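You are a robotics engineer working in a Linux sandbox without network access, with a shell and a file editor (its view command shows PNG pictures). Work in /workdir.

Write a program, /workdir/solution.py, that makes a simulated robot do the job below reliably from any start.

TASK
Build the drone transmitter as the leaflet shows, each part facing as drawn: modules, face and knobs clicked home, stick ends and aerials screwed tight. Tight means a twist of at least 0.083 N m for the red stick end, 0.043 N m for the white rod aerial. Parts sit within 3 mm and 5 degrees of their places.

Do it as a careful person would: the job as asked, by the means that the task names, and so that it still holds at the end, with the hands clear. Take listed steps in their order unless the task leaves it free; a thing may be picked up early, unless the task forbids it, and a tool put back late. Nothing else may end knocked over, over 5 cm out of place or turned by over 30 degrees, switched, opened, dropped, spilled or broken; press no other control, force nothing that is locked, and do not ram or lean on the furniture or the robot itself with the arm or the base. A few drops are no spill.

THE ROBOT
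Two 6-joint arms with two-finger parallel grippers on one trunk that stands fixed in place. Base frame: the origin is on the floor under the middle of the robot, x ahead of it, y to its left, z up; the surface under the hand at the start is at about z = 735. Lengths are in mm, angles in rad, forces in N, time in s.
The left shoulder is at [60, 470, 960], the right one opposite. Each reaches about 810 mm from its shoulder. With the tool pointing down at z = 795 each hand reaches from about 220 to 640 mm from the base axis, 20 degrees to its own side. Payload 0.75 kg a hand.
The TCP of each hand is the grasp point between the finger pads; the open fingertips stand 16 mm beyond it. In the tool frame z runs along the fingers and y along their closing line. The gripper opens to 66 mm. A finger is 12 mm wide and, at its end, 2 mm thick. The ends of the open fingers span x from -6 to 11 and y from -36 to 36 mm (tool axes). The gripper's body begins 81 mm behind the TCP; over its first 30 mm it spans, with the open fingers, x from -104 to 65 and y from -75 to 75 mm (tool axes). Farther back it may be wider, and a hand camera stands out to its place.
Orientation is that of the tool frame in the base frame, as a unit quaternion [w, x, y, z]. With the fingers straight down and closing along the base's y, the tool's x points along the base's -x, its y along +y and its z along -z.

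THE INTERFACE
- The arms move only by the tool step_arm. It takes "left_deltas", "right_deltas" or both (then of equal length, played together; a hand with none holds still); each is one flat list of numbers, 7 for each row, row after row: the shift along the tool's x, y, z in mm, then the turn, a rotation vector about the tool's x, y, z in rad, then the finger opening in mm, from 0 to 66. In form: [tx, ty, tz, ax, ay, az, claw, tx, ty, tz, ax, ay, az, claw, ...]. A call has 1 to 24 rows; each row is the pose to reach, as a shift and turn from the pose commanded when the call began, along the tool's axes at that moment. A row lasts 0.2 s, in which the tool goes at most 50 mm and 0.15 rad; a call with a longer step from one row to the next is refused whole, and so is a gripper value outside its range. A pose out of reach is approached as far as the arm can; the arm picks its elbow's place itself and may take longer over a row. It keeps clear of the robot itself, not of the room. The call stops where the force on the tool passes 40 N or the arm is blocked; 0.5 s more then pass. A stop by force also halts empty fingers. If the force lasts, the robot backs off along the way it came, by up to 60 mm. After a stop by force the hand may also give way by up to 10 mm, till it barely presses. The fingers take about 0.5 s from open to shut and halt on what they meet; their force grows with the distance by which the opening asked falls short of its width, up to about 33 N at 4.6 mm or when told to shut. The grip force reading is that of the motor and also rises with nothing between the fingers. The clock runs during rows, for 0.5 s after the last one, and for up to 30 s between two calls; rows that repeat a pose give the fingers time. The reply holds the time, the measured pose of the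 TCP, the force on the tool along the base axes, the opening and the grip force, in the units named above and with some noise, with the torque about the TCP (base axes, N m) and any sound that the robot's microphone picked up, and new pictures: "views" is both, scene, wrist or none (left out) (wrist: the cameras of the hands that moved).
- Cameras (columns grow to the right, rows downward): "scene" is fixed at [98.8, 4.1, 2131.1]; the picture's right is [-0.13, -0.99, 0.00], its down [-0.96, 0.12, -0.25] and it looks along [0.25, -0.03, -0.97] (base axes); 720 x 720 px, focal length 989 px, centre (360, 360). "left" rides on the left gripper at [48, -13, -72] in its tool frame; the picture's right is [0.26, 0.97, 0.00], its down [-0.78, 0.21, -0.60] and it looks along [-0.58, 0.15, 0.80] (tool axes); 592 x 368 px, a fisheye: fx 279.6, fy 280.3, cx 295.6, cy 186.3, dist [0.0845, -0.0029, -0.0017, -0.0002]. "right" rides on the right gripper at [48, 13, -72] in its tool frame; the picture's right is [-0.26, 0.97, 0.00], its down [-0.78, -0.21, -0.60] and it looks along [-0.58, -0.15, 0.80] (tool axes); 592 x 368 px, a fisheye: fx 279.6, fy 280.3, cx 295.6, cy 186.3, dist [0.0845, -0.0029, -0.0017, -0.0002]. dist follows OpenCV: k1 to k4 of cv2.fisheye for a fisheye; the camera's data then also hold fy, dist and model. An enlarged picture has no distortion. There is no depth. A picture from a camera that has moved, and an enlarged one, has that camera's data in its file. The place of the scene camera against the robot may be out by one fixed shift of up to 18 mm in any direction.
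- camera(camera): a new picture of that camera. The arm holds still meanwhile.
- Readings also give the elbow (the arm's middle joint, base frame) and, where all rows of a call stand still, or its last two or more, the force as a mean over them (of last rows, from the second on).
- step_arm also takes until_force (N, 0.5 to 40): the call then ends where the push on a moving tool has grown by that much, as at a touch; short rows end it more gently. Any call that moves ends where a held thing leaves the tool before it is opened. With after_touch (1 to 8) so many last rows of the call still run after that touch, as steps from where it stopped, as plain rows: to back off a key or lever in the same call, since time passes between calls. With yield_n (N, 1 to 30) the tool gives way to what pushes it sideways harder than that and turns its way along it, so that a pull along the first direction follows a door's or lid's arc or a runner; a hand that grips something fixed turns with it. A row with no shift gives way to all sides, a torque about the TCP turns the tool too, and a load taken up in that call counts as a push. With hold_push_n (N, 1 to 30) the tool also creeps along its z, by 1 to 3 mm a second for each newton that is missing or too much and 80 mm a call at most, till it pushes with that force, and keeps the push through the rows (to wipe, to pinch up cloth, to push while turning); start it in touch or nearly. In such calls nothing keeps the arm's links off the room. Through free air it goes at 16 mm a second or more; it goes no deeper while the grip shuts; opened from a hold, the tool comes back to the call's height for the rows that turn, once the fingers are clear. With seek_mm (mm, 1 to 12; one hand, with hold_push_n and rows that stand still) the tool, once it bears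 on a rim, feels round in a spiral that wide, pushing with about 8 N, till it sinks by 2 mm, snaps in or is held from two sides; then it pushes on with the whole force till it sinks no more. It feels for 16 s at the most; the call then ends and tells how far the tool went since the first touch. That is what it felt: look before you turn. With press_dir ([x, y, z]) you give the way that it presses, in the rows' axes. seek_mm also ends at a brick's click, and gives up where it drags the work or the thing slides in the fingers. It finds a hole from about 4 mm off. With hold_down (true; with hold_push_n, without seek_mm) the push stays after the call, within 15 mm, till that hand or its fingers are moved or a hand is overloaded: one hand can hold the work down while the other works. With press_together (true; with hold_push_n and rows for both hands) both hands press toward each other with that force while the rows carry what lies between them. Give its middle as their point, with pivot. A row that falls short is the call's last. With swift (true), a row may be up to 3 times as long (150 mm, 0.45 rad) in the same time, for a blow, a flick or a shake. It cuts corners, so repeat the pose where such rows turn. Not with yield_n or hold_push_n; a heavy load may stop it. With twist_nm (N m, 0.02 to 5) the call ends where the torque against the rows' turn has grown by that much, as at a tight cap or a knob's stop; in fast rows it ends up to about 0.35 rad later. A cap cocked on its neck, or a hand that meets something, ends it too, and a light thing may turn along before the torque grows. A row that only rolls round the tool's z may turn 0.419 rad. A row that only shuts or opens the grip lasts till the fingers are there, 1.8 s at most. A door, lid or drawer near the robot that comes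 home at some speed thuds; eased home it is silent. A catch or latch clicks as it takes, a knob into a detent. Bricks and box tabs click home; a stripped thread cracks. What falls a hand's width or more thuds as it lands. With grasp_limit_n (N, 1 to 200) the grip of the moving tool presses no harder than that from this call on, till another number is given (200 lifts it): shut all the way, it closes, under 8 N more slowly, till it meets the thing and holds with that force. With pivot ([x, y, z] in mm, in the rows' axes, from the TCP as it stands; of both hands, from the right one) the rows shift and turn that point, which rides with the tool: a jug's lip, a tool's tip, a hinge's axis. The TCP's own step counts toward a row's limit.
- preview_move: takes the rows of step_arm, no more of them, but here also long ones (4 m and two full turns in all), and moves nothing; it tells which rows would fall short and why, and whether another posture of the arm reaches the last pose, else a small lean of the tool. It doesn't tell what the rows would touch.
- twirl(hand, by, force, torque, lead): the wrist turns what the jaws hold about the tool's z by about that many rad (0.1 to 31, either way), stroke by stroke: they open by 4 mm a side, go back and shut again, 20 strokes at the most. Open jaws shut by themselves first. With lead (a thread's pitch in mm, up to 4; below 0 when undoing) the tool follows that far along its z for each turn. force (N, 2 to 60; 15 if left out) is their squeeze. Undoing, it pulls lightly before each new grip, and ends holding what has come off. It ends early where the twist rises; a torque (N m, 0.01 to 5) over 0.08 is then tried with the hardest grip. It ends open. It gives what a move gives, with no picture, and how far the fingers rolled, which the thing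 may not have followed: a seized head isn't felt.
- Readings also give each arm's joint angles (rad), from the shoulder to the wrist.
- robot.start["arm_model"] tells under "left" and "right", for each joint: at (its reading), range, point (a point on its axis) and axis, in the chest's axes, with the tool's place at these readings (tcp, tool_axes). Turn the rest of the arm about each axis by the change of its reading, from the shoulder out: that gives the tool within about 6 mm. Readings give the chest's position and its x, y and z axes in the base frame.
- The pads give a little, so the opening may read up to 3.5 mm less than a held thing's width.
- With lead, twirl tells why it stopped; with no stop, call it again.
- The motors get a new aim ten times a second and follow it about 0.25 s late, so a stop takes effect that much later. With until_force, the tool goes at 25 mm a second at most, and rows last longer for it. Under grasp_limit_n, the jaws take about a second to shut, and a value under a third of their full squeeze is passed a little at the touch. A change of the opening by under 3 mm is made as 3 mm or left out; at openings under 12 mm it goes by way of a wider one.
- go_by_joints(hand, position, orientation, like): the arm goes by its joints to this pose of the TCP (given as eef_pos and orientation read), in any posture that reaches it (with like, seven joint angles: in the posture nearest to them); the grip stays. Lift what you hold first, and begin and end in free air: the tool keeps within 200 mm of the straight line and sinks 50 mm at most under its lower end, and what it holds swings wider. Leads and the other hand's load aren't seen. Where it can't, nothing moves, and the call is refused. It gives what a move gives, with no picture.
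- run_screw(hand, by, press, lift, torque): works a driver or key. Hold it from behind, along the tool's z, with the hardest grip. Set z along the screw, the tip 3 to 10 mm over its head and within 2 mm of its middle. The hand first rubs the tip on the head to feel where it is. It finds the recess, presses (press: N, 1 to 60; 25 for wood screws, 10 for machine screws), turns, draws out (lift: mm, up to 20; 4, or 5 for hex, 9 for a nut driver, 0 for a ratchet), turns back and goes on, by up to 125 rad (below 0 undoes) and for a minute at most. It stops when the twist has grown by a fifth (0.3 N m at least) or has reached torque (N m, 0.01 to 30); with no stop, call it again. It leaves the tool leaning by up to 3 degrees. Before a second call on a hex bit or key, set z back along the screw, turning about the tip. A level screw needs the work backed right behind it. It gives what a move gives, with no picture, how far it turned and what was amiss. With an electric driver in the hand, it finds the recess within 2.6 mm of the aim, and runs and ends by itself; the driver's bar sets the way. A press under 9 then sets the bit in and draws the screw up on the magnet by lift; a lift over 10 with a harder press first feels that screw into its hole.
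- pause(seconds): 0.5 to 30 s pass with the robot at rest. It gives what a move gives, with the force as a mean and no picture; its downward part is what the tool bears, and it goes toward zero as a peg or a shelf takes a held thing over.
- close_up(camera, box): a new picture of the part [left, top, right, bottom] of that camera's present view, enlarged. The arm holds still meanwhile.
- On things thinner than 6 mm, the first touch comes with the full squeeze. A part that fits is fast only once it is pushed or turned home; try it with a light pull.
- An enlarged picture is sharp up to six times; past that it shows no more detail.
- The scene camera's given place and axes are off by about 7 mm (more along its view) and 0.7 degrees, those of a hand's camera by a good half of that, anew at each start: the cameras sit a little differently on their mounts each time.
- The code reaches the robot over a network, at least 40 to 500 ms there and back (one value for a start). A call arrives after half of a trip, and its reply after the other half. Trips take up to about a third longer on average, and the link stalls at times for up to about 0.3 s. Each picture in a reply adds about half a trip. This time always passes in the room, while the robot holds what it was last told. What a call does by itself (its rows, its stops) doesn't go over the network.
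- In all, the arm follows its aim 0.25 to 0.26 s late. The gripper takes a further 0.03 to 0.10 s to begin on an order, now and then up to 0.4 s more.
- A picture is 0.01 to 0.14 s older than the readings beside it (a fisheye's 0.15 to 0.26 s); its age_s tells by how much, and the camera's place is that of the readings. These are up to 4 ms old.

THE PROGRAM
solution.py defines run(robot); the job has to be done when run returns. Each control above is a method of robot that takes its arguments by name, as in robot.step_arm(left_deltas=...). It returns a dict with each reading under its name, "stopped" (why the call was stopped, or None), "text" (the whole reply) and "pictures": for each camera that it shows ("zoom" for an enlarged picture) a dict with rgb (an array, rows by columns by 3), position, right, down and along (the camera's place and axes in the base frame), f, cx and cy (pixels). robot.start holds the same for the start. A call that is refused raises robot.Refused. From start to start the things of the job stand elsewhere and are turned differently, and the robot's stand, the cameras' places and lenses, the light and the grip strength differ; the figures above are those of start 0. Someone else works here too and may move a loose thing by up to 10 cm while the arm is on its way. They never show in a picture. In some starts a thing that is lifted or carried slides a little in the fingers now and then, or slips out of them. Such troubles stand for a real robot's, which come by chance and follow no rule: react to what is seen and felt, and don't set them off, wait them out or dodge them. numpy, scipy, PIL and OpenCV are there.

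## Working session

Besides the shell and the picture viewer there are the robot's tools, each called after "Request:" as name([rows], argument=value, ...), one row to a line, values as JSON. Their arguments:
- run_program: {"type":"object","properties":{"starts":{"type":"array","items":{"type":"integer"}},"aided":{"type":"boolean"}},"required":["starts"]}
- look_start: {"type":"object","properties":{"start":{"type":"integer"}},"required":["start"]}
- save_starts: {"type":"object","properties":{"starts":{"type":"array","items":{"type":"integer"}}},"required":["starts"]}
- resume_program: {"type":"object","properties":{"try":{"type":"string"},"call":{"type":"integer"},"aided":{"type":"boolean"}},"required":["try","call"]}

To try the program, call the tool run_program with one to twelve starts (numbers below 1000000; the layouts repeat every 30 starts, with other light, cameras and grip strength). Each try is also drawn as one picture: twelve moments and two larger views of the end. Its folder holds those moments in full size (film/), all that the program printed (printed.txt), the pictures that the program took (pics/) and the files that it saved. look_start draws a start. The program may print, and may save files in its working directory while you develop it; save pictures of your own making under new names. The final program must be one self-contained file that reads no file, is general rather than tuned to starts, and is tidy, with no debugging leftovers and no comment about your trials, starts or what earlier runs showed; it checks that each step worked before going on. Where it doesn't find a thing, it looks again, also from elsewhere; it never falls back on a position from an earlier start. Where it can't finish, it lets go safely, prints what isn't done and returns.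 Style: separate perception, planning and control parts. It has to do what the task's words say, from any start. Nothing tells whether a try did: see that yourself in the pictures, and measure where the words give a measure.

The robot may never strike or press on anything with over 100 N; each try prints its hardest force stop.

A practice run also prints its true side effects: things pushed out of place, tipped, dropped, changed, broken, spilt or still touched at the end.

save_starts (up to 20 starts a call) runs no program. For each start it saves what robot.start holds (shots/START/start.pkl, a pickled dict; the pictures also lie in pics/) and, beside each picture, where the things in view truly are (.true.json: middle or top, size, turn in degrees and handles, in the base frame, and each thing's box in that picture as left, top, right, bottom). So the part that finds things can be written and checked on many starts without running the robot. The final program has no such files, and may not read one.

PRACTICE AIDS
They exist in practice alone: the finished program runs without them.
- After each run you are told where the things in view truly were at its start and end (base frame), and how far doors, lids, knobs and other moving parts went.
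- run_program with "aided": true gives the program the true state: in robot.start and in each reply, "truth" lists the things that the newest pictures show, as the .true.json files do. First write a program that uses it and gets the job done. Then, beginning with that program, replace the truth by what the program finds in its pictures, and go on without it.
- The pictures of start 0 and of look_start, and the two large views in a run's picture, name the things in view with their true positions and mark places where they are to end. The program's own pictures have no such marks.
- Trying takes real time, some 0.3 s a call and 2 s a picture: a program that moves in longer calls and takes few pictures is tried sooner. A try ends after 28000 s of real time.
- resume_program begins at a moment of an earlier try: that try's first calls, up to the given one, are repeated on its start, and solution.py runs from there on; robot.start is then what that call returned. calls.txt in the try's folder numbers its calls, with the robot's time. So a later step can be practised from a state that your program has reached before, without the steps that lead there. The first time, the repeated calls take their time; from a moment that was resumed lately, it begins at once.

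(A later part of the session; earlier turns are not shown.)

```bash
cd /workdir; cat src/75_worker.py
```

```text
# =============================================================================
# Control: looking for things, taking them, leaving them, fitting them
# =============================================================================

SPIN_LIMIT, LAST_STROKE = 2.7, 0.55
TWIST_MARGIN, FIRM_READINGS = 0.045, 2  # a part is tight once so many readings pass its twist by this much (N m)


class Setback(Exception):
    """A step did not go as planned; the job looks again and plans anew."""


class Worker(Arm):
    """An arm that handles the things of a scene."""

    def __init__(self, robot, side, scene):
        super().__init__(robot, side)
        self.scene = scene
        self.parked = False
        self.taken_from, self.held_gap = None, 0.0
        self.unturned = 0.0  # how far the part that was last started on a thread has yet to turn

    def look(self, points=None, margin=12):
        view = super().look(points, margin)
        view.mat_map = self.scene.mat
        return view

    def go(self, poses, pace=1.0):
        done = self.glide(poses, pace)
        self.check_load()
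        if not done:
            raise Setback("the arm was stopped")

    def travel(self, goal):
        self.parked = False
        self.go(route(self, goal, self.scene.besides(self.load)))
        if not self.aim_known:
            self.fix_aim()

    def straight(self, goal, pace=0.35):
        step = difference(goal, self.tool)
        count = 1 + int(norm(step[:3]) / 12)
        self.go([nudged(self.tool, step * k / count) for k in range(1, count + 1)], pace)

    def park(self):
        if not self.parked:
            self.travel(pose(self.chain.shoulder + (300, 0, 60), TOOL_DOWN))
        self.parked = True

    @property
    def slipped(self):
        return self.load is not None and self.gap < self.held_gap - 2.5

    def check_load(self):
        if self.slipped:
            lost, self.load = self.load, None
            self.scene.forget(lost)
            raise Setback(f"the {lost.kind.name} slipped out")

    def scan(self, any_rest=False):
        """Brings the scene up to date with what can be seen from here."""
        scene, view = self.scene, self.look()
        if not view.located:
            return
        scene.note_mat(view)
        for thing in scene.things:
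            if thing is not self.load and has_gone(view, thing):
                log('gone', thing.kind.name)  # DEV
                scene.forget(thing)
        tried = []
        while True:
            blobs = [blob for blob in find_blobs(view, scene.things) if blob.whole and scene.expected(blob.middle, any_rest)
                     and all(norm(blob.middle - point) > 3 for point in tried)]
            if not blobs:
                break
            blob = max(blobs, key=lambda blob: blob.area)
            tried.append(blob.middle)
            zoom = self.look(blob.corners, 8)
            if zoom.inside(zoom.project(blob.corners), -25).all():
                thing = identify(zoom, blob, scene.expected(blob.middle, any_rest), scene.around(blob.middle, 90), any_rest)
                log('blob', blob.middle, int(blob.area), thing and (thing.kind.name, thing.middle, yaw_of(thing.T) / DEG), level=1)  # DEV
                if thing:
                    scene.add(thing)

    def locate(self, thing, shift):
        self.measure(thing, self.look(apply(thing.T, thing.kind.hull), 8 + 4 * shift), shift)

    def measure(self, thing, view, shift):
        """Measures where a thing stands, if that is within some mm of where it should."""
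        scene = self.scene
        others = scene.around(thing.middle, 60, thing)
        if thing.kind is scene.assembly:
            prior = on_table(thing.T, shift, shift / 200)
            found = wary_fit(view, thing.kind.mesh, prior, others)
            log('  base support %.2f' % found.support, difference(found.T, thing.T), level=1)  # DEV
            keep('base', view, thing.kind, prior, found, others)  # DEV
            T = found.T if found.support > 0.3 else None
        else:
            T = refind(view, thing, others, shift)
            log('  locate', thing.kind.name, T is not None and difference(T, thing.T), level=1)  # DEV
        if T is None:
            scene.forget(thing)
            raise Setback(f"the {thing.kind.name} is not where it was")
        thing.T = T

    def take(self, thing, hold):
        """Grips a thing where it lies; a hold that goes wrong is shunned from then on."""
        log('take', self.side, thing.kind.name, thing.middle, 'lean %.0f' % (lean_of(thing.T @ hold.tools) / DEG), 'cost %.1f' % hold.costs)  # DEV
        self.failures.append(thing.T @ hold.tools)
        self.reach_for(thing, hold)
        self.grip(0, grasp_limit_n=200)
        log('  gap %.1f of %.1f' % (self.gap, hold.widths), self.miss(thing.T @ hold.tools, PINCH), level=1)  # DEV
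        if not -4.5 < self.gap - hold.widths < 2.5:
            self.grip(hold.openings)
            self.withdraw()
            raise Setback(f"the {thing.kind.name} was not gripped well")
        self.failures.pop()
        self.load, self.taken_from, self.held_gap = thing, thing.T, self.gap
        self.grasp = squared(inverse(self.tool) @ thing.T, hold.tools)

    def reach_for(self, thing, hold):
        """Brings the open fingers around a thing, measuring its place twice on the way."""
        planned = thing.T

        def tool(height=0.0):
            return backed(thing.T @ hold.tools, height)

        self.opening = hold.openings
        self.travel(tool(CARRY_HEIGHT))
        self.look()
        self.locate(thing, 3.0)
        if norm(rotvec(thing.T @ inverse(planned))) > 0.25 or norm(thing.T[:3, 3] - planned[:3, 3]) > 15:
            raise Setback(f"the {thing.kind.name} lies otherwise")
        self.straight(tool(clearance(thing, tool(), hold.openings)))
        self.look()
        self.locate(thing, 1.5)
        if norm(rotvec(thing.T @ inverse(planned))) > 0.4:
            raise Setback(f"the {thing.kind.name} lies otherwise")
        self.settle(tool(clearance(thing, tool(), hold.openings)), across=1.0, upright=3, turn=2 * DEG, yaw=2 * DEG)
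        self.straight(tool(1.0))
        self.settle(tool(), across=0.7, upright=1.0, turn=1.2 * DEG, yaw=1.5 * DEG, tries=8)
        log('  at grip', self.miss(tool(), PINCH), level=1)  # DEV
        if norm(self.miss(tool(), PINCH)[:3]) > 4:
            self.withdraw()
            raise Setback(f"the fingers do not get around the {thing.kind.name}")
        if thing.kind.shallow:
            self.press(tool(), PINCH, 1.5)

    def lift(self):
        self.straight(shifted(self.tool, EZ * 12))
        self.straight(shifted(self.tool, EZ * 25), 0.6)
        self.measure_load(self.look(apply(self.tool @ self.grasp, self.load.kind.hull), 20), 2.0)

    def measure_load(self, view, slack):
        """Measures how the load sits in the fingers."""
        kind = self.load.kind
        prior = in_fingers(self.tool, self.grasp, kind, slack)
        others = self.scene.around(self.load.middle, 60, self.load)
        found = wary_fit(view, kind.mesh, prior, others)
        grasp = inverse(self.tool) @ found.T
        log('  load support %.2f' % found.support, difference(grasp, self.grasp), level=1)  # DEV
        keep('load', view, kind, prior, found, others)  # DEV
        if found.support > 0.25:
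            self.grasp, self.load.T = grasp, found.T

    def foot(self):
        """The lowest end of the load, in the tool's frame."""
        return self.grasp[:3, 3]

    def let_go(self):
        self.relax()
        self.load.T, self.load = self.tool @ self.grasp, None
        self.grip(self.held_gap + RELEASE_ROOM + 2)

    def withdraw(self):
        self.straight(backed(self.tool, 20))
        self.straight(backed(self.tool, CARRY_HEIGHT - 20), 0.8)

    def leave(self, goal):
        """Puts the load down at a pose on the table."""
        thing = self.load
        log('leave', thing.kind.name, goal[:3, 3], goal[2, 2])  # DEV
        self.travel(shifted(goal, EZ * CARRY_HEIGHT) @ inverse(self.grasp))
        self.scan()
        if on_map(self.scene.room(self.scene.besides(thing)), apply(goal, thing.kind.hull)).min() == 0:
            raise Setback(f"there is no room for the {thing.kind.name}")
        self.straight(shifted(goal, EZ * 10) @ inverse(self.grasp), 0.6)
        self.look()
        self.measure_load(self.look(apply(self.load.T, thing.kind.hull), 20), 2.0)
        tool = goal @ inverse(self.grasp)
        self.settle(shifted(tool, EZ * 4), self.foot(), across=2.0, turn=1.5 * DEG, yaw=4 * DEG)
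        if self.press(tool, self.foot(), 4) > 4:
            self.failures.append(tool)
            raise Setback(f"the {thing.kind.name} does not come down on the table")
        self.let_go()
        self.withdraw()
        thing.T = laid_flat(thing.T, goal)
        self.look()
        self.locate(thing, 2.0)

    def put_down(self):
        """Gets rid of the load, if there is one."""
        if self.load and self.load.kind is self.scene.assembly:
            self.let_go()
            self.withdraw()
        elif self.load:
            self.leave(plan_put_down(self, self.scene))

    def drag(self, site):
        """Slides the gripped base over the table to a site."""
        scene, start = self.scene, self.scene.base.T
        log('drag', start[:3, 3], site[:3, 3])  # DEV
        count = 2 + int(norm(site[:3, 3] - start[:3, 3]) / 20)
        self.go([shifted(slide(start, site, k / count), EZ * 3) @ inverse(self.grasp) for k in range(count + 1)], 0.4)
        self.press(site @ inverse(self.grasp), PINCH, 3, np.inf)
        self.let_go()
        self.withdraw()
        scene.base.T = laid_flat(scene.base.T, site)
        self.look()
        self.locate(scene.base, 6.0)

    def align(self, seat, height):
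        """Brings the load so high above a seat, watching both."""
        scene, kind = self.scene, self.load.kind
        yaw = max(0.6 / kind.radius, 0.4 * DEG) if kind.period else 4 * DEG
        for _ in range(6):
            self.settle(shifted(scene.base.T @ seat, EZ * height) @ inverse(self.grasp), self.foot(), yaw=min(yaw, 1.5 * DEG))
            view = self.look(np.r_[apply(self.tool @ self.grasp, kind.hull), apply(scene.base.T @ seat, kind.hull)], 45)
            self.measure_load(view, 1.0)
            self.measure(scene.base, view, 1.2)
            miss = self.miss(shifted(scene.base.T @ seat, EZ * height) @ inverse(self.grasp), self.foot())
            log('  align', miss, level=1)  # DEV
            if norm(miss[:2]) < 0.8 and abs(miss[2]) < 2 and norm(miss[3:5]) < 1.8 * DEG and abs(miss[5]) < 1.3 * yaw:
                break

    def insert(self, seat):
        """Sets the load into a seat of the base, presses it home or starts it on its thread, and lets go."""
        base, kind = self.scene.base, self.load.kind
        log('insert', kind.name, seat[:3, 3])  # DEV

        def tool(height):
            return shifted(base.T @ seat, EZ * height) @ inverse(self.grasp)

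        def enters():
            height = self.press(tool(0), self.foot(), 6, gate - 2.5, lambda: self.slipped)
            return self.slipped or height < max(3.6, 1.5 + kind.thread * THREAD_LEAD)

        self.travel(tool(kind.gates[-1] + 45))
        self.look()
        self.locate(base, 3.0)
        self.clicked = False
        for gate in kind.gates:
            self.straight(tool(gate + 5), 0.5)
            self.look()
            self.align(seat, gate + 3)
        for _ in range(3):
            if enters():
                break
            log('  WIGGLE')  # DEV
            self.wiggle()
            if enters():
                break
            log('  AGAIN')  # DEV
            self.straight(tool(gate + 5))
            self.look()
            self.align(seat, gate + 3)
        else:
            self.failures.append(self.taken_from @ inverse(self.grasp))
            raise Setback(f"the {kind.name} does not go in")
        if kind.clicks and not (self.clicked or self.slipped):
            self.press(tool(0), self.foot(), 22, np.inf, lambda: self.clicked)
        self.unturned = kind.thread
        if kind.thread and not self.slipped:
            self.stroke(kind)
        self.let_go()
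        self.withdraw()

    def secure(self, thing, seat):
        """Makes sure that a part which was set into a seat sits there and, if it is to, has clicked home."""
        self.inspect(thing, seat)
        for _ in range(2):
            if thing.kind.clicks and not self.clicked:
                self.push_home(thing.kind, seat)
                self.inspect(thing, seat)
        self.scene.join_to_base(thing, seat)

    def inspect(self, thing, seat):
        """Measures where a part is that should be in a seat, or at the top of its thread."""
        base, kind = self.scene.base, thing.kind
        seat = shifted(seat, EZ * self.unturned * THREAD_LEAD)
        thing.T = base.T @ seat
        self.look()
        view = self.look(apply(thing.T, kind.hull), 50)
        base.T = fit(view, base.kind.mesh, on_table(base.T, 1.5, 0.006), [thing.mesh]).T
        prior = within(base.T @ seat, [1, 1, 2.5], [0.02, 0.02, 0.02 * bool(kind.period)])
        found = wary_fit(view, kind.mesh, prior, [base.mesh])
        thing.T, miss = found.T, difference(found.T, prior.T)
        keep('inspect', view, kind, prior, found, [base.mesh])  # DEV
        log('inspect', kind.name, 'support 0 %.2f' % found.support, miss, 'clicked', self.clicked)  # DEV
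        astray = norm(miss[:2]) > 2.5 or miss[2] > 5 or norm(miss[3:]) > 4.5 * DEG
        if not self.clicked and (found.support < 0.25 or (astray and not kind.thread)):
            raise Setback(f"the {kind.name} does not sit in its place")

    def hover(self, spot, height, opening):
        """Brings the upright hand over a spot (a pose in the base's frame); returns the tool's pose with its tips there."""
        base = self.scene.base
        upright = np.array([flat_pose(0, 0, FINGERTIP, yaw) @ pose(rotation=TOOL_DOWN) for yaw in np.arange(24) * 15 * DEG])
        tools = base.T @ spot @ upright
        costs = strain(self, tools) + crowding(hand_at(tools, np.full(24, opening)), self.scene.besides(base))
        tool = spot @ upright[costs.argmin()]
        self.opening = opening
        self.travel(backed(base.T @ tool, height))
        self.look()
        self.locate(base, 3.0)
        return tool

    def push_home(self, kind, seat):
        """Presses a part with the fingertips until it clicks."""
        base, tips = self.scene.base, np.array([3.2, 0, FINGERTIP])
        log('push home', kind.name)  # DEV
        tool = self.hover(seat @ pose((*kind.grips[0][0][:2], kind.mesh.high[2])), 45, 8) @ pose(-tips * EX)
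        self.straight(backed(base.T @ tool, 8))
        self.look()
        self.locate(base, 1.5)
        self.settle(backed(base.T @ tool, 6), across=1.0, turn=1.5 * DEG, yaw=10 * DEG)
        self.press(base.T @ tool, tips, 28, 4, lambda: self.clicked)
        self.relax()
        self.withdraw()

    def stroke(self, kind):
        """Turns the gripped part down its thread: as far as the wrist goes, but only in small steps near the end.

        Returns how many of these steps met more than the twist that the part needs.
        """
        spin, firm = self.q[5], 0
        if self.unturned > LAST_STROKE:
            self.roll(min(spin + self.unturned - 0.15, SPIN_LIMIT), 5)
        else:
            for angle in np.linspace(0, LAST_STROKE, 7)[1:]:
                self.roll(spin + angle, 5)
                firm += self.twist > kind.twist + TWIST_MARGIN
                log('  twist %.2f' % self.twist, level=1)  # DEV
                if firm == FIRM_READINGS:
                    break
        self.unturned -= self.q[5] - spin
        return firm

    def tighten(self, kind, seat):
        """Screws a part down that is on its thread, with a new grip for each stroke; True once it withstands its twist."""
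        base, ((_, _, height), _, width, _) = self.scene.base, kind.grips[0]
        spot = seat @ pose(EZ * (height + PINCH[2] - FINGERTIP))

        def tool():
            upright = base.T @ spot @ pose(EZ * (FINGERTIP + max(self.unturned, 0) * THREAD_LEAD), TOOL_DOWN)
            spun = upright @ flat_pose(0, 0, 0, self.q[5] - self.calibration.joints(upright)[5])
            return spun @ pose(-PINCH * EX * (self.unturned <= LAST_STROKE))  # the last strokes need the pads' middle

        self.hover(spot, kind.mesh.high[2] - height + 30, width + 14)
        self.straight(backed(tool(), 3))
        firm = 0
        for _ in range(20):
            self.roll(-SPIN_LIMIT if self.unturned > LAST_STROKE else min(self.q[5], SPIN_LIMIT - 1))
            self.look()
            self.locate(base, 2.0)
            self.settle(tool(), PINCH * EZ, across=0.7, upright=1.2, turn=1.2 * DEG, yaw=np.inf)
            self.grip(0, grasp_limit_n=kind.squeeze)
            gripped = self.gap > width - 3
            if gripped:
                firm += self.stroke(kind)
            log('  stroke left %.2f firm %d' % (self.unturned, firm), 'gap', self.gap, self.miss(tool(), PINCH * EZ)[:3])  # DEV
            self.relax()
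            self.grip(width + 9)
            if firm >= FIRM_READINGS or not gripped:
                break
        self.withdraw()
        return firm >= FIRM_READINGS
```

```bash
cd /workdir; cat src/80_job.py src/27_kinds.py
```

```text
# =============================================================================
# The job
# =============================================================================

STATIONS = [(460, 120), (370, 0), (320, 160), (320, 380), (460, 380), (600, 380), (600, 120)]
STEPS = [(kind, seat) for kind in LEAFLET_ORDER for seat in kind.seats]
MOST_MOVES, MOST_SETBACKS = 30, 8  # for each step
EASY_FIT = 4.5  # a part that costs more to fit from where it lies is first brought nearer


class Stuck(Exception):
    """The job cannot go on."""


class Job:
    """Finds the parts, brings the base within the right arm's easy reach, and fits them in the leaflet's order."""

    def __init__(self, robot):
        self.scene = Scene()
        self.fitter, self.helper = self.workers = [Worker(robot, side, self.scene) for side in ("right", "left")]
        self.ferried = set()
        self.site = None  # where the base was found to stand well
        self.done = 0  # how many of the steps are finished

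    def use(self, worker):
        """Gets the other arm out of the way."""
        for other in self.workers:
            if other is not worker:
                other.park()
        return worker

    def scan_at(self, worker, point, distance, facing=None, any_rest=False):
        goal = viewpoint(worker, np.array([*point[:2], TABLE_Z]), distance, facing)
        if goal is not None:
            self.use(worker).travel(goal)
            worker.scan(any_rest)

    def survey(self):
        """Finds the cameras' true places on the hands, and looks over the whole table."""
        for worker in self.workers:
            worker.park()
        for worker in self.workers:
            side = np.sign(worker.chain.shoulder[1])
            if worker is self.helper:
                worker.calibration.share_stand(self.fitter.calibration)
            self.use(worker).travel(viewpoint(worker, np.array([460, side * 120, TABLE_Z]), 350, 0.0))
            sure = worker.find_mount()
            log('mount', sure, difference(worker.mount, worker.stated_mount))  # DEV
            for x, y in STATIONS:
                self.scan_at(worker, (x, side * y), 350, 0.0)
        log('lacking', [kind.name for kind in self.scene.lacking()])  # DEV

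    def search(self):
        """Looks for the things that are not known: first where the arm is, then all over, from changing places."""
        scene = self.scene
        for attempt in range(3):
            if attempt and AERIAL in scene.lacking():
                scene.things = scene.besides(*scene.rack())
            for worker in sorted(self.workers, key=lambda worker: worker.parked):
                side = np.sign(worker.chain.shoulder[1])
                here = [] if worker.parked else [worker.tool[:3, 3]]
                stations = [np.array([x + 45 * attempt, side * (y + 60 * attempt - 60)]) for x, y in STATIONS]
                for point in here + sorted(stations, key=lambda point: norm(point - worker.tool[:2, 3])):
                    if not scene.lacking():
                        return
                    self.scan_at(worker, point, 330 - 30 * attempt, any_rest=True)
        if scene.lacking():
            raise Stuck(f"the {scene.lacking()[0].name} cannot be found")

    def carry_out(self, move):
        """Takes a thing to another place on the table."""
        worker = self.use(move.arm)
        worker.take(move.thing, move.hold)
        if move.thing is self.scene.base:
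            worker.drag(move.goal)
        else:
            worker.lift()
            worker.leave(move.goal)
            self.ferried.add(move.thing)

    def place_base(self):
        """One move toward having the base at a good site; True once it is."""
        base = self.scene.base
        if self.site is None or norm(base.middle - self.site) > 25:
            move = plan_site(self.workers, self.fitter, self.scene)
            if move:
                self.carry_out(move)
                return False
            self.site = base.middle
        return True

    def fit_part(self, kind, seat):
        """One move toward having a part in a seat; True once it is."""
        scene, fitter = self.scene, self.fitter
        things = sorted(scene.all_of(kind), key=lambda thing: (
            not thing.upright, thing.on_table, norm(thing.middle - fitter.chain.shoulder)))
        for thing in things:
            move = plan_fitting(fitter, thing, seat, scene)
            if move and (move.cost < EASY_FIT or thing in self.ferried):
                self.use(fitter).take(thing, move.hold)
                fitter.lift()
                fitter.insert(move.goal)
                fitter.secure(thing, move.goal)
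                return True
            if not thing.on_table:
                break
        move = plan_step_nearer(self.workers, fitter, things[0], scene)
        if move is None:
            raise Stuck(f"the {kind.name} cannot be taken")
        self.carry_out(move)
        return False

    def recover(self):
        """After a setback: puts down what a hand still holds, and looks at the place again."""
        for worker in self.workers:
            if not worker.parked:
                spot = apply(worker.tool, PINCH)
                worker.put_down()
                self.scan_at(worker, spot, 300, any_rest=True)

    def persist(self, step, *arguments):
        """Repeats a step until it is done, with everything found and the base at a good site."""
        setbacks, shaken = 0, False
        for _ in range(MOST_MOVES):
            try:
                if shaken:
                    self.recover()
                shaken = False
                self.search()
                checkpoint(self)  # DEV
                if self.place_base() and step(*arguments):
                    return
            except Setback as setback:
                log('SETBACK', setback)  # DEV
                setbacks, shaken = setbacks + 1, True
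                if setbacks == MOST_SETBACKS:
                    raise
        raise Stuck("one step takes too many moves")

    def build(self):
        self.survey()
        for kind, seat in STEPS[self.done:]:
            self.persist(self.fit_part, kind, seat)
            if kind.thread:
                self.persist(self.fitter.tighten, kind, seat)
            self.done += 1

    def stand_clear(self):
        """Puts down what a hand holds and takes both hands away from the work."""
        for worker in sorted(self.workers, key=lambda worker: worker.parked):
            with suppress(Setback, worker.robot.Refused):
                worker.put_down()
            with suppress(Setback, worker.robot.Refused):
                worker.park()


def run(robot):
    job = Job(robot)
    try:
        job.build()
        print("The transmitter is built.")
    except (Stuck, Setback, robot.Refused) as reason:
        print(f"Stopped: {reason}. Not done:", ", ".join(kind.name for kind, _ in STEPS[job.done:]))
    job.stand_clear()


@dataclass(eq=False)
class Kind:
    """A kind of part: its shape, the ways to hold it, and how it goes into the transmitter."""
    name: str
    mesh: Mesh
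    period: float  # the turn about z after which it looks the same; 0 if it is round
    grips: list = ()  # (spot between the fingers, closing direction or None for any level one, width, cost)
    seats: list = ()  # its poses in the base's frame
    gates: tuple = (7.9,)  # how far above its seat it meets the things that guide it
    clicks: bool = False
    twist: float = 0.0  # the least twist (N m) with which it is screwed tight
    thread: float = 0.0  # how far it turns on its way down
    squeeze: float = 200.0  # the grip (N) with which it is tightened; the fingers slip before it comes to harm
    shallow: bool = False  # there is so little to grip that the fingertips first have to touch down on it
    lies: bool = False  # it is found on its side
    favour: float = 1.0  # its weight against kinds that look much like it

    @cached_property
    def middle(self):
        return (self.mesh.low + self.mesh.high) / 2

    @cached_property
    def radius(self):
        return norm(self.mesh.quads.reshape(-1, 3)[:, :2]).max()

    @cached_property
    def hull(self):
        corners = self.mesh.quads.reshape(-1, 3)
        return corners[ConvexHull(corners).vertices]

    @cached_property
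    def skin(self):
        return self.mesh.surface(max(6.0, self.radius / 6))

    @cached_property
    def turns(self):
        """The turns about z that leave it looking the same."""
        return np.array([flat_pose(0, 0, 0, yaw) for yaw in np.arange(0, 2 * np.pi - 1e-6, self.period or 15 * DEG)])

    @cached_property
    def rests(self):
        """The ways it can lie, as rotations with the yaw after which they repeat; the usual one first."""
        sides = [(rot(EY * np.pi / 2) @ rot(EZ * turn), 2 * np.pi)
                 for turn in np.arange(0, max(self.period, 1) - 0.1, np.pi / 2)]
        upright, over = [(np.eye(3), self.period)], [(rot(EX * np.pi), self.period)]
        if self.radius > 45:
            return upright
        return sides + upright + over if self.lies else upright + sides + over

    def resting(self, middle, rotation):
        """Its pose on the table with its middle over a point."""
        return pose((*(middle - rotation @ self.middle)[:2], TABLE_Z - (self.hull @ rotation[2]).min()), rotation)

    @cached_property
    def holds(self):
        """All poses of the tool in the part's frame that grip it, with the widths and costs of these grips."""
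        tools, widths, costs = [], [], []
        for spot, closing, width, cost in self.grips:
            ways = [heading(k * 15 * DEG) for k in range(24)] if closing is None else [closing, -closing]
            for way, lean in itertools.product(ways, np.arange(-180, 180, 10) * DEG):
                along = EX if way[2] else -EZ
                R = rot(way * lean) @ np.c_[np.cross(way, along), way, along]
                pinch = PINCH * (0, 1, 1) if self.twist and lean == 0 else PINCH  # it is to be on the wrist's axis
                tools.append(pose(spot - R @ pinch, R))
                widths.append(width)
                costs.append(cost)
        return np.array(tools), np.array(widths), np.array(costs)


THREAD_LEAD = 0.7 / (2 * np.pi)  # mm for each rad
ROUGH = 2.5  # the cost of a grip that is only good for moving a thing about


def box_grips(z, size_x, size_y):
    return [((0, 0, z), EY, size_y, 0.0), ((0, 0, z), EX, size_x, 0.3 if size_x < 50 else 1.5)]


def both_sides(x, y, z):
    return [pose((-x, y, z)), pose((x, y, z))]


BASE = Kind("base", base_mesh(), 2 * np.pi, [((0, 68.5, 14), EY, 3, 0.5), ((0, -68.5, 19), EY, 3, 2.0)]
            + [((side * 83.5, y, 14), EX, 3, 0.5) for side in (-1, 1) for y in (-41, 41)]
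            + [((side * 40, 83, 11), EX, 22, 0.0) for side in (-1, 1)])
BATTERY = Kind("battery", battery_mesh(), 2 * np.pi, box_grips(19, 58, 30), [pose((0, -47, 6))])
BOARD = Kind("board", board_mesh(), 2 * np.pi,
             [((0, 0, 9), EX, 45.7, 0.0), ((0, -18, 15.5), EY, 20, 1.5), ((0, 19, 15.5), EY, 18, 1.5)],
             [pose((0, 14, 6))], (14,), shallow=True)
RADIO = Kind("radio module", radio_mesh(), np.pi, box_grips(13, 29.7, 19.7), [pose((0, 33, 15.9))], (6,), clicks=True)
DISPLAY = Kind("display module", display_mesh(), 2 * np.pi, box_grips(14, 37.8, 25.7), [pose((0, -4, 15.9))], (6,),
               clicks=True)
MOTOR = Kind("motor", motor_mesh(), 0, [((0, 0, 16), None, 16, 0.0)], both_sides(56, -43, 6))
TOGGLE = Kind("toggle switch", toggle_mesh(), np.pi, box_grips(21, 18, 14), both_sides(56, 51, 6))
STICK = Kind("stick unit", stick_mesh(), np.pi, box_grips(22, 43.5, 39.5) + [((0, 0, 51), None, 4, ROUGH)],
             both_sides(52, 8, 6))
FACE = Kind("face", face_mesh(), 2 * np.pi, [((0, 25, 26), EY, 23.6, 0.0), ((0, 25, 26), EX, 15.6, 1.0)],
            [pose((0, 0, 20))], (23, 6.5), clicks=True)
KNOB = Kind("knob", knob_mesh(), 0, [((0, 0, 9), None, 17.4, 0.0)], both_sides(27, 52, 39), (8,), clicks=True)
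CAP = Kind("stick end", cap_mesh(), 0, [((0, 0, 8), None, 12.3, 0.0), ((0, 0, 9), EZ, 18, ROUGH)],
           both_sides(52, 8, 50.6), (9.1,), twist=0.083, thread=8 * np.pi, lies=True)
AERIAL = Kind("aerial", aerial_mesh(), 0, [((0, 0, 48), None, 13.9, 0.0)], both_sides(40, 81, 20), (7.8,),
              twist=0.043, thread=12 * np.pi, squeeze=24.0)
HOLDER = Kind("aerial holder", holder_mesh(), np.pi)
HOLDER_SEATS = both_sides(22.5, 0, 10)
LOADED_HOLDERS = [HOLDER] + [Kind(f"holder with {count} aerials", join(HOLDER.mesh, *map(AERIAL.mesh.moved, HOLDER_SEATS[:count])),
                                  2 * np.pi / count, favour=1.15 ** count) for count in (1, 2)]
LEAFLET_ORDER = [BATTERY, BOARD, RADIO, DISPLAY, MOTOR, TOGGLE, STICK, FACE, KNOB, CAP, AERIAL]
KINDS = [BASE, HOLDER] + LEAFLET_ORDER  # DEV


@dataclass(eq=False)
class Thing:
    kind: Kind
    T: np.ndarray

    @property
    def mesh(self):
        return self.kind.mesh.moved(self.T)

    @property
    def middle(self):
        return apply(self.T, self.kind.middle)

    @property
    def upright(self):
        return self.T[2, 2] > 0.95

    @property
    def on_table(self):
        return apply(self.T, self.kind.hull)[:, 2].min() < TABLE_Z + 4
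```

```bash
cd /workdir; cat src/40_fit.py src/42_colours.py src/45_scene.py src/47_identify.py
```

```text
# =============================================================================
# Perception: fitting a shape to the edges in a picture
# =============================================================================

def shaded(material, normals):
    """The tone that faces of these materials and directions are expected to have."""
    return np.log(ALBEDO[material] * (0.55 + 0.45 * np.clip(normals[:, 2:], -0.3, 1)) + 25)


class Outline:
    """Points on the edges of a mesh that a view shows, and the steps in colour found across them."""

    def __init__(self, view, mesh, T, others=(), count=500):
        self.view = view
        to_camera = inverse(view.T) @ T
        eye = inverse(to_camera)[:3, 3]
        front = ((eye - mesh.quads[:, 0]) * mesh.normals).sum(1) > 0
        a, b = front[mesh.sides.T]
        chosen = np.flatnonzero((mesh.crease & (a | b)) | (a != b))
        ends = apply(to_camera, mesh.edges[chosen])
        seen = view.pixels(ends)
        keep = (ends[..., 2].min(1) > 15) & (seen.max(1) > 0).all(1) & (seen.min(1) < view.size).all(1)
        chosen, lengths = chosen[keep], np.minimum(norm(seen[keep, 1] - seen[keep, 0]), 600)
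        total = np.r_[0, np.cumsum(lengths)]
        spacing = max(total[-1] / (2 * count), 3.0)
        marks = np.arange(spacing / 2, total[-1], spacing)
        k = np.searchsorted(total, marks) - 1
        self.edge, self.fraction = chosen[k], (marks - total[k]) / lengths[k]
        self.points, self.tangents = self.on_mesh(mesh)
        pixels, normals, local = self.project(T)

        quads = np.concatenate([apply(to_camera, mesh.quads)] + [view.local(other.quads) for other in others])
        holes = np.concatenate([np.zeros(len(mesh.quads), bool)]
                               + [other.material == MATERIAL["open"] for other in others] + [[False]])
        tones = np.concatenate([shaded(mesh.material, mesh.normals @ T[:3, :3].T)]
                               + [shaded(other.material, other.normals) for other in others]
                               + [shaded([MATERIAL["mat"]], EZ[None])])
        both = np.concatenate([pixels - normals, pixels + normals])
        depth, face = cast(quads, view.rays(both))
        through = holes[face]
        depth[through], face[through] = cast(quads[:len(mesh.quads)], view.rays(both[through]))
        depth, face = depth.reshape(2, -1), face.reshape(2, -1)
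        own = (face >= 0) & (face < len(mesh.quads))
        slack = 0.6 + 4 * local[:, 2] / view.f + 9 * ~mesh.crease[self.edge]
        keep = (view.inside(pixels, 4) & (depth.min(0) > local[:, 2] - slack)
                & (own & (depth < local[:, 2] + 3 * slack)).any(0) & (face[0] != face[1]))
        if view.hand is not None:
            wide = np.concatenate([pixels - 5 * normals, pixels + 5 * normals])
            keep &= np.isinf(cast(view.hand.quads, view.rays(wide))[0]).reshape(2, -1).all(0)
        self.contrast = tones[face[1]] - tones[face[0]]
        self.only(keep)

    def on_mesh(self, mesh):
        start, end = mesh.edges[self.edge, 0], mesh.edges[self.edge, 1]
        return start + (end - start) * self.fraction[:, None], unit(end - start)

    def project(self, T):
        to_camera = inverse(self.view.T) @ T
        local = apply(to_camera, self.points)
        pixels = self.view.pixels(local)
        along = unit(self.view.pixels(local + 0.05 * self.tangents @ to_camera[:3, :3].T) - pixels)
        return pixels, np.c_[-along[:, 1], along[:, 0]], local

    def only(self, keep):
        self.contrast, self.edge, self.fraction = self.contrast[keep], self.edge[keep], self.fraction[keep]
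        self.points, self.tangents = self.points[keep], self.tangents[keep]

    def slopes(self, T):
        """How many pixels each point moves across its edge by a nudge of T."""
        _, normals, local = self.project(T)
        pull = np.c_[normals, -(normals * local[:, :2]).sum(1) / local[:, 2]] * (self.view.f / local[:, 2:])
        pull = pull @ self.view.T[:3, :3].T
        return np.c_[pull, np.cross(self.points @ T[:3, :3].T, pull)]

    def search(self, T, reach):
        """Finds the steps in colour within reach pixels across each point, and how well they suit it."""
        self.origin, self.normals, _ = self.project(T)
        self.stride = max(1.0, reach / 40)
        steps = np.arange(-np.ceil(reach / self.stride) - 2, np.ceil(reach / self.stride) + 2.1) * self.stride
        line = self.origin[:, None] + steps[None, :, None] * self.normals[:, None]
        along = np.c_[self.normals[:, 1], -self.normals[:, 0]][:, None]
        profile = sum(sample(self.view.tone, line + side * along) for side in (-2, 0, 2)) / 3
        change = profile[:, 2:] - profile[:, :-2]
        size = norm(change)
        expected = norm(self.contrast)[:, None]
        agree = (change * self.contrast[:, None]).sum(2) / np.maximum(size * expected, 1e-6)
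        trust = np.clip(expected / 0.4, 0, 0.85)
        faint = np.maximum(0.08, 0.12 * expected)
        suit = size ** 2 / (size ** 2 + faint ** 2) * (1 - trust + trust * np.clip(agree + 0.3, 0, 1))
        before, middle, after = size[:, :-2], size[:, 1:-1], size[:, 2:]
        peak = (middle > before) & (middle >= after)
        vertex = 0.5 * (before - after) / np.minimum(before - 2 * middle + after, -1e-9)
        self.offsets = steps[2:-2] + self.stride * np.where(peak, vertex, 0)
        self.suit = suit[:, 1:-1] * peak

    def scores(self, moves, spread):
        """How well the edges suit after each of many moves (pixels across, one row for each)."""
        width = self.suit.shape[1]
        table = np.zeros_like(self.suit)
        padded = np.pad(self.suit, ((0, 0), (width, width)))
        span = min(int(2.5 * spread / self.stride) + 1, width)
        for k in range(-span, span + 1):
            table = np.maximum(table, padded[:, width + k:2 * width + k] * np.exp(-0.5 * (k * self.stride / spread) ** 2))
        index = np.clip(moves / self.stride + width / 2, 0, width - 1).astype(np.intp)
        return table.ravel()[index + width * np.arange(len(table))].mean(1)

    def match(self, T, spread):
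        """Each point's distance to the steps near it (pixels), its weight, and the best step's merit."""
        moved = ((self.view.project(apply(T, self.points)) - self.origin) * self.normals).sum(1)
        gap = self.offsets - moved[:, None]
        weights = self.suit * np.exp(-0.5 * (gap / spread) ** 2)
        total, best = weights.sum(1), weights.max(1)
        return (weights * gap).sum(1) / np.maximum(total, 1e-9), best * total / (total + 0.05), best


@dataclass
class Estimate:
    """A pose, the covariance of a nudge of it, and the share of its edges that a picture bore out."""
    T: np.ndarray
    cov: np.ndarray
    support: float = 0.0


def within(T, shift, turn, axes=None):
    """An estimate with these standard deviations along and about the given axes."""
    frame = np.kron(np.eye(2), np.eye(3) if axes is None else axes[:3, :3])
    spread = np.r_[np.broadcast_to(shift, 3), np.broadcast_to(turn, 3)]
    return Estimate(T, frame @ np.diag(spread ** 2 + 1e-10) @ frame.T)


TRIALS = np.r_[np.zeros((1, 6)), np.random.default_rng(1).normal(size=(1199, 6))]


def fit(view, mesh, prior, others=(), least_contrast=0.0):
    """The pose of a mesh that suits both the prior estimate and the edges in a view."""
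    def edges(T, count):
        found = Outline(view, mesh, T, others, count)
        if len(found.points) < count / 3:
            found = Outline(view, mesh, T, others, 6 * count)
        found.only(norm(found.contrast) >= least_contrast)
        return found

    T, root, stiffness = prior.T, np.linalg.cholesky(prior.cov), np.linalg.inv(prior.cov)
    per_mm = view.f / norm(view.local(apply(T, (mesh.low + mesh.high) / 2)))
    sharp = max(1.0, 0.2 * per_mm)
    spread = np.inf
    for scale in 0.4 ** np.arange(4):
        outline = edges(T, 160)
        if len(outline.points) < 12:
            return Estimate(prior.T, prior.cov)
        steps = scale * TRIALS @ root.T
        moves = steps @ outline.slopes(T).T
        spread = max(0.22 * np.sqrt((moves ** 2).mean()), sharp)
        outline.search(T, 13 * spread)
        away = steps + difference(T, prior.T)
        T = nudged(T, steps[np.argmax(outline.scores(moves, spread) - 0.004 * (away @ stiffness * away).sum(1))])
        if spread <= 1.5 * sharp:
            break
    outline = edges(T, 500)
    if len(outline.points) < 12:
        return Estimate(prior.T, prior.cov)
    outline.search(T, 4 * spread + 3)
    trust = min(1.0, 60 / len(outline.points)) / (0.7 * sharp) ** 2
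    for spread in np.r_[np.geomspace(1.3 * spread, sharp, 5), sharp]:
        miss, weights, merit = outline.match(T, spread)
        J = outline.slopes(T)
        weighted = J.T * weights * trust
        cov = np.linalg.inv(weighted @ J + stiffness)
        T = nudged(T, cov @ (1.2 * weighted @ miss + stiffness @ difference(prior.T, T)))
    return Estimate(T, (cov + cov.T) / 2, merit.mean())


def wary_fit(view, mesh, prior, others=()):
    """Like fit, but a pose that is far off the prior wins if the edges bear it out clearly better."""
    near, far = (fit(view, mesh, Estimate(prior.T, scale ** 2 * prior.cov), others) for scale in (1, 3.5))
    return far if far.support > near.support + 0.1 else near



# =============================================================================
# Perception: telling things apart by their colours
# =============================================================================

SWATCH, SWATCH_REACH = 56, 7
COLOUR_SPREAD = np.array([0.22, 0.11, 0.06], np.float32)


def appearances():
    """Each material's colours against the mat's, upright and level, under a few lights."""
    upright = np.array([0.38, 0.46, 0.57])
    lights = np.array([[upright * 0.7, upright, upright * 1.3, (upright + 1) / 2], [[0.7] * 3, [1] * 3, [1] * 3, [1] * 3]])
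    glare = np.array([[0, 0, 0, 0], [0, 0, 0.12, 0.4]])[..., None] * SHINE[:, None, None, None]
    colours = ALBEDO[:, None, None] * lights
    colours = np.log(colours + (255 - colours) * np.minimum(glare, 1) + 8) - np.log(ALBEDO[MATERIAL["mat"]] + 8)
    return (colours @ CHANNELS.T).reshape(-1, 4, 3).astype(np.float32)


APPEARANCES = appearances()


class Swatch:
    """A coarse copy of a part of a view, with the gain in likelihood if a pixel shows some material."""

    def __init__(self, view, points, others=()):
        self.view = view
        pixels = view.project(points)
        self.step = max((pixels.max(0) - pixels.min(0)).max() / SWATCH, 1.0)
        self.middle = (pixels.max(0) + pixels.min(0)) / 2
        grid = self.middle + self.step * (np.indices((SWATCH, SWATCH)).transpose(2, 1, 0) - (SWATCH - 1) / 2)
        self.rays = view.rays(grid.reshape(-1, 2))
        colours = (sample(view.colour, grid).reshape(-1, 3) - view.mat_colour).astype(np.float32)
        a, b = APPEARANCES / COLOUR_SPREAD, colours / COLOUR_SPREAD
        distance = ((a ** 2).sum(2)[..., None] - 2 * a @ b.T).min(1) + (b ** 2).sum(1)
        self.likelihood = -np.log1p(np.minimum(distance, 60) / 3)
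        self.depth, behind = np.full(len(self.rays), np.inf), np.full(len(self.rays), 2 * MATERIAL["mat"] + 1)
        for other in others:
            index, depth, label = self.draw(other, np.eye(4))
            self.depth[index], behind[index] = depth, label
        self.open = view.inside(grid.reshape(-1, 2)) & np.isinf(cast(view.hand.quads, self.rays)[0])
        self.open &= np.isfinite(self.depth) | ~off_mat(view, grid.reshape(-1, 2))
        self.gain = (self.likelihood - self.likelihood[behind, np.arange(len(behind))]) * self.open

    def draw(self, mesh, T):
        """The pixels in which a mesh would show, with their depths and labels."""
        quads = apply(inverse(self.view.T) @ T, mesh.quads)
        flat = (quads[..., :2] / np.maximum(quads[..., 2:], 1)).reshape(-1, 2)
        index = np.flatnonzero((self.rays[:, :2] >= flat.min(0)).all(1) & (self.rays[:, :2] <= flat.max(0)).all(1))
        depth, face = cast(quads, self.rays[index])
        front = depth < self.depth[index]
        face = face[front]
        return index[front], depth[front], 2 * mesh.material[face] + (mesh.normals[face] @ T[2, :3] > 0.7)

    def merit(self, mesh, T):
        """The sum of the gains where a mesh shows, and the number of those pixels."""
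        index, _, label = self.draw(mesh, T)
        return self.gain[label, index].sum(), self.open[index].sum()

    @cached_property
    def padded(self):
        return np.pad(self.gain.reshape(-1, SWATCH, SWATCH), ((0, 0),) + ((SWATCH_REACH,) * 2,) * 2).ravel()

    def best_shift(self, mesh, T):
        """The greatest merit when a mesh is slid level by a few pixels, and its pose then."""
        index, _, label = self.draw(mesh, T)
        thin, side = 1 + len(index) // 500, SWATCH + 2 * SWATCH_REACH
        shifts = np.indices((2 * SWATCH_REACH + 1,) * 2).reshape(2, -1)
        places = (label * side + index // SWATCH) * side + index % SWATCH
        merits = self.padded[places[::thin] + (shifts[1] * side + shifts[0])[:, None]].sum(1) * thin
        middle = apply(T, (mesh.low + mesh.high) / 2)
        pixel = self.view.project(middle) + self.step * (shifts[:, merits.argmax()] - SWATCH_REACH)
        return merits.max(), shifted(T, self.view.on_plane(pixel[None], middle[2])[0] - middle)


# =============================================================================
# Perception: what lies where on the table
# =============================================================================

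MAP_LOW, MAP_SIZE, MAT_CELL = np.array([100.0, -800.0]), np.array([900, 1600]), 5
LEAFLET_X = 660.0  # nothing is put down beyond this, where the leaflet stands
WORK_LOW, WORK_HIGH = np.array([190.0, -640.0]), np.array([800.0, 640.0])


def on_map(grid, points):
    """The values of a map of the table at points."""
    cells = np.clip((points[..., :2] - MAP_LOW) // MAT_CELL, 0, np.array(grid.shape) - 1).astype(int)
    return grid[cells[..., 0], cells[..., 1]]


def off_mat(view, pixels):
    """Which pixels look past the near edge or the sides of the mat."""
    points = view.on_plane(pixels)
    return (points[:, 0] < LEAFLET_X) & ~on_map(view.mat_map, points)


def silhouette(view, quads, grow=0):
    """The pixels that quads, given in the camera's frame, cover."""
    mask = np.zeros(view.size[::-1], np.uint8)
    ahead = quads[quads[..., 2].max(1) > 5]
    for corners in np.clip(view.pixels(ahead) * 4, -1e5, 1e5).astype(np.int32):
        cv2.fillConvexPoly(mask, corners, 1, shift=2)
    return cv2.dilate(mask, np.ones((2 * grow + 1,) * 2, np.uint8)) > 0


@dataclass
class Blob:
    middle: np.ndarray  # where its middle lies if that is just above the table
    corners: np.ndarray
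    area: float
    whole: bool  # clear of the fingers and of the picture's border


def find_blobs(view, known):
    """Patches that are neither mat, nor fingers, nor one of the known things."""
    hidden = silhouette(view, view.hand.quads, 6)
    hidden[:2] = hidden[-2:] = hidden[:, :2] = hidden[:, -2:] = True
    rest = ~view.mat & ~hidden
    rest[rest] = ~off_mat(view, np.argwhere(rest)[:, ::-1])
    for thing in known:
        local = view.local(apply(thing.T, thing.kind.hull))
        if local[:, 2].min() > 10:
            cover = np.zeros(rest.shape, np.uint8)
            outer = cv2.convexHull(view.pixels(local).astype(np.int32))
            cv2.fillConvexPoly(cover, outer, 1)
            cv2.polylines(cover, [outer], True, 1, int(2 + 8 * view.f / local[:, 2].mean()))
            rest &= cover == 0
    rest = cv2.morphologyEx(rest.astype(np.uint8), cv2.MORPH_OPEN, np.ones((3, 3), np.uint8))
    rest = cv2.morphologyEx(rest, cv2.MORPH_CLOSE, np.ones((5, 5), np.uint8))
    count, labels, stats, middles = cv2.connectedComponentsWithStats(rest)
    cut = set(labels[cv2.dilate(hidden.astype(np.uint8), np.ones((5, 5), np.uint8)) > 0].tolist())
    blobs = []
    for label, middle in enumerate(view.on_plane(middles[1:], TABLE_Z + 10), 1):
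        left, top, width, height, pixels = stats[label]
        local = view.local(middle)
        area = pixels * local[2] ** 3 / norm(local) / view.f ** 2
        near = norm(local) < 1.9 * (view.T[2, 3] - TABLE_Z)
        if near and 60 < area < 36000 and (middle[:2] > WORK_LOW).all() and (middle[:2] < WORK_HIGH).all():
            corners = np.array([(0, 0), (0, 1), (1, 0), (1, 1)]) * (width, height) + (left, top)
            blobs.append(Blob(middle, view.on_plane(corners, TABLE_Z + 10), area, label not in cut))
    return blobs


class Scene:
    """The things found so far, the parts that have become one with the base, and where bare mat has been seen."""

    def __init__(self):
        self.things = []
        self.assembly, self.fitted = BASE, []
        self.cells = MAP_LOW + (np.indices(MAP_SIZE // MAT_CELL).transpose(1, 2, 0) + 0.5) * MAT_CELL
        self.bare, self.mat = np.zeros((2, *self.cells.shape[:2]), bool)

    def all_of(self, kind):
        return [thing for thing in self.things if thing.kind is kind]

    def besides(self, *things):
        return [thing for thing in self.things if thing not in things]

    @property
    def base(self):
        return self.all_of(self.assembly)[0]

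    def lacking(self):
        """The kinds of which fewer have been found than there are."""
        return [kind for kind in (self.assembly, HOLDER, *LEAFLET_ORDER)
                if len(self.all_of(kind)) + self.fitted.count(kind) < max(len(kind.seats), 1)]

    def rack(self):
        """The holder and the aerials that stand on it."""
        holders = self.all_of(HOLDER)
        return holders + [aerial for aerial in self.all_of(AERIAL) for holder in holders
                          if aerial.upright and norm((aerial.middle - holder.middle)[:2]) < 35]

    def expected(self, point, any_way):
        """The kinds that may turn up at a point: those that are lacking, and those that may have been moved there.

        Unless they may lie any way, the aerials that are not known to be elsewhere stand on the holder.
        """
        near = [thing.kind for thing in self.things if thing.kind.radius < 60 and thing.kind is not AERIAL
                and norm((thing.middle - point)[:2]) < 125]
        kinds = list(dict.fromkeys(self.lacking() + near))
        pinned = 2 - self.fitted.count(AERIAL) - sum(aerial not in self.rack() for aerial in self.all_of(AERIAL))
        if any_way:
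            return kinds + LOADED_HOLDERS[1:pinned + 1] * (HOLDER in kinds)
        return [LOADED_HOLDERS[pinned] if kind is HOLDER else kind for kind in kinds if kind is not AERIAL]

    def add(self, thing):
        """Takes in a thing; if its kind is complete, it stands for the nearest one of them."""
        if thing.kind in LOADED_HOLDERS:
            aerials = [Thing(AERIAL, thing.T @ seat) for seat in HOLDER_SEATS[:LOADED_HOLDERS.index(thing.kind)]]
            self.things = self.besides(*self.rack()) + [Thing(HOLDER, thing.T)] + aerials
        elif thing.kind in self.lacking():
            self.things.append(thing)
        else:
            min(self.all_of(thing.kind), key=lambda other: norm(other.middle - thing.middle)).T = thing.T

    def forget(self, thing):
        """Drops a thing that is no longer where it was; the holder and its aerials go together."""
        self.things = self.besides(*self.rack()) if thing in self.rack() else self.besides(thing)

    def join_to_base(self, thing, seat):
        base = self.base
        base.kind = self.assembly = replace(base.kind, mesh=join(base.kind.mesh, thing.kind.mesh.moved(seat)))
        self.things.remove(thing)
        self.fitted.append(thing.kind)

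    def around(self, point, reach, without=None):
        """The shapes of the things near a point."""
        return [thing.mesh for thing in self.things
                if thing is not without and norm((thing.middle - point)[:2]) < reach + thing.kind.radius]

    def note_mat(self, view):
        local = view.local(np.dstack([self.cells, np.full(self.bare.shape, TABLE_Z)]))
        pixels = view.pixels(local)
        seen = view.inside(pixels, 2) & (norm(local) < 2 * (view.T[2, 3] - TABLE_Z)) & (local[..., 2] > 0)
        mat = cv2.erode((view.mat & ~silhouette(view, view.hand.quads, 6)).astype(np.uint8), np.ones((3, 3), np.uint8))
        self.bare |= seen & (sample(mat, pixels) > 0)
        bare = cv2.morphologyEx(self.bare.astype(np.uint8), cv2.MORPH_OPEN, np.ones((3, 3), np.uint8))
        count, labels, stats, _ = cv2.connectedComponentsWithStats(bare)
        if count > 1:
            largest = (labels == 1 + stats[1:, cv2.CC_STAT_AREA].argmax()).astype(np.uint8)
            self.mat[:] = cv2.erode(cv2.fillConvexPoly(largest, cv2.convexHull(cv2.findNonZero(largest)), 1), None)

    def room(self, things):
        """A map of the distance to the nearest of some things or to the edge of the mat."""
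        free = (self.mat & (self.cells[..., 0] < LEAFLET_X)).astype(np.uint8)
        for thing in things:
            cells = (apply(thing.T, thing.kind.hull)[:, :2] - MAP_LOW) // MAT_CELL
            cv2.fillConvexPoly(free, cv2.convexHull(cells[:, ::-1].astype(np.int32)), 0)
        return cv2.distanceTransform(free, cv2.DIST_L2, 5) * MAT_CELL


def footprint(view, kind, T):
    """The area that a thing covers in a view, as measured on the table."""
    return cv2.contourArea(cv2.convexHull(
        view.on_plane(view.project(apply(T, kind.hull)), TABLE_Z + 10)[:, :2].astype(np.float32)))


def on_table(T, shift, yaw, tilt=0.004):
    """The estimate for a thing that rests on something level."""
    return within(T, [shift, shift, 0.8], [tilt, tilt, yaw])


def best_turns(swatch, kind, rest, period, middle):
    """The few yaws of a resting thing that suit the colours best: (merit, kind, pose) each."""
    yaws = np.arange(0, max(period, 0.1), 15 * DEG)
    found = [swatch.best_shift(kind.mesh, kind.resting(middle, rot(EZ * yaw) @ rest)) for yaw in yaws]
    chosen = []
    for k in np.argsort([-merit for merit, _ in found]):
        if len(chosen) < 4 and all(abs(wrap(yaws[k] - yaws[other], period)) > 0.4 for other in chosen):
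            chosen.append(k)
    return [(found[k][0] * kind.favour, kind, found[k][1]) for k in chosen]


def identify(view, blob, kinds, others=(), any_rest=False):
    """The thing that best explains a blob in an enlarged view, or None."""
    outward = blob.corners - blob.middle
    swatch = Swatch(view, blob.middle + unit(outward) * np.maximum(1.15 * norm(outward) + 6, 40)[:, None], others)
    pixel, guesses = view.project(blob.middle)[None], []
    for kind in kinds:
        for rest, period in kind.rests if any_rest else kind.rests[:1]:
            middle = view.on_plane(pixel, apply(kind.resting(blob.middle, rest), kind.middle)[2])[0]
            if 0.12 < blob.area / footprint(view, kind, kind.resting(middle, rest)) < 4:
                guesses += best_turns(swatch, kind, rest, period, middle)
    guesses.sort(key=lambda guess: -guess[0])
    results = [judge(swatch, kind, fit(view, kind.mesh, on_table(T, 1.5 + kind.radius / 25, 0.12 * has_yaw(kind, T)), others))
               for merit, kind, T in guesses[:6] if merit > 0.7 * guesses[0][0] > 0]
    _, thing = max(results, key=lambda result: result[0], default=(0, None))
    return thing if thing and view.inside(view.project(apply(thing.T, thing.kind.skin))).mean() > 0.85 else None


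def has_yaw(kind, T):
    return bool(kind.period) or abs(T[2, 2]) < 0.5


def judge(swatch, kind, found, enough=np.inf):
    """The merit of a fit, and the thing if edges and colours bear it out, or enough of its edges alone."""
    merit, pixels = swatch.merit(kind.mesh, found.T)
    log('  judge', kind.name, 'gain %.2f support %.2f' % (merit / max(pixels, 1), found.support), level=2)  # DEV
    keep('judge', swatch.view, kind, found, found, ())  # DEV
    if found.support < (0.33 if merit > 0.35 * max(pixels, 20) else enough):
        return 0.0, None
    return max(merit, 1) * kind.favour * (0.2 + found.support), Thing(kind, found.T)


def refind(view, thing, others, shift):
    """The thing's pose if it is still about where it was, or None. It may turn out to lie end for end."""
    kind, middle = thing.kind, pose(thing.middle)
    swatch = Swatch(view, thing.middle + 1.15 * (apply(thing.T, kind.hull) - thing.middle), others)
    yaw = min(0.1, shift / kind.radius) * has_yaw(kind, thing.T)
    merit, found = judge(swatch, kind, wary_fit(view, kind.mesh, on_table(thing.T, shift, yaw), others), 0.5)
    if kind.lies or (has_yaw(kind, thing.T) and not (kind.period == np.pi and thing.upright)):
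        over = middle @ pose(rotation=rot(np.pi * (EZ if yaw else EX))) @ inverse(middle) @ thing.T
        other_merit, other = judge(swatch, kind, wary_fit(view, kind.mesh, on_table(over, shift, yaw), others))
        found = other if other_merit > 1.06 * merit else found
    return found.T if found else None


def has_gone(view, thing):
    """Whether a view shows bare mat where a thing should be."""
    points = thing.middle + 0.6 * (apply(thing.T, thing.kind.skin) - thing.middle)
    pixels = view.project(points)
    seen = view.inside(pixels, 2) & (view.local(points)[:, 2] > 20) & np.isinf(cast(view.hand.quads, view.rays(pixels))[0])
    if seen.mean() < 0.6 or norm(view.local(thing.middle)) > 550:
        return False
    return sample(view.mat.astype(np.uint8), pixels[seen][None]).mean() > 0.8
```

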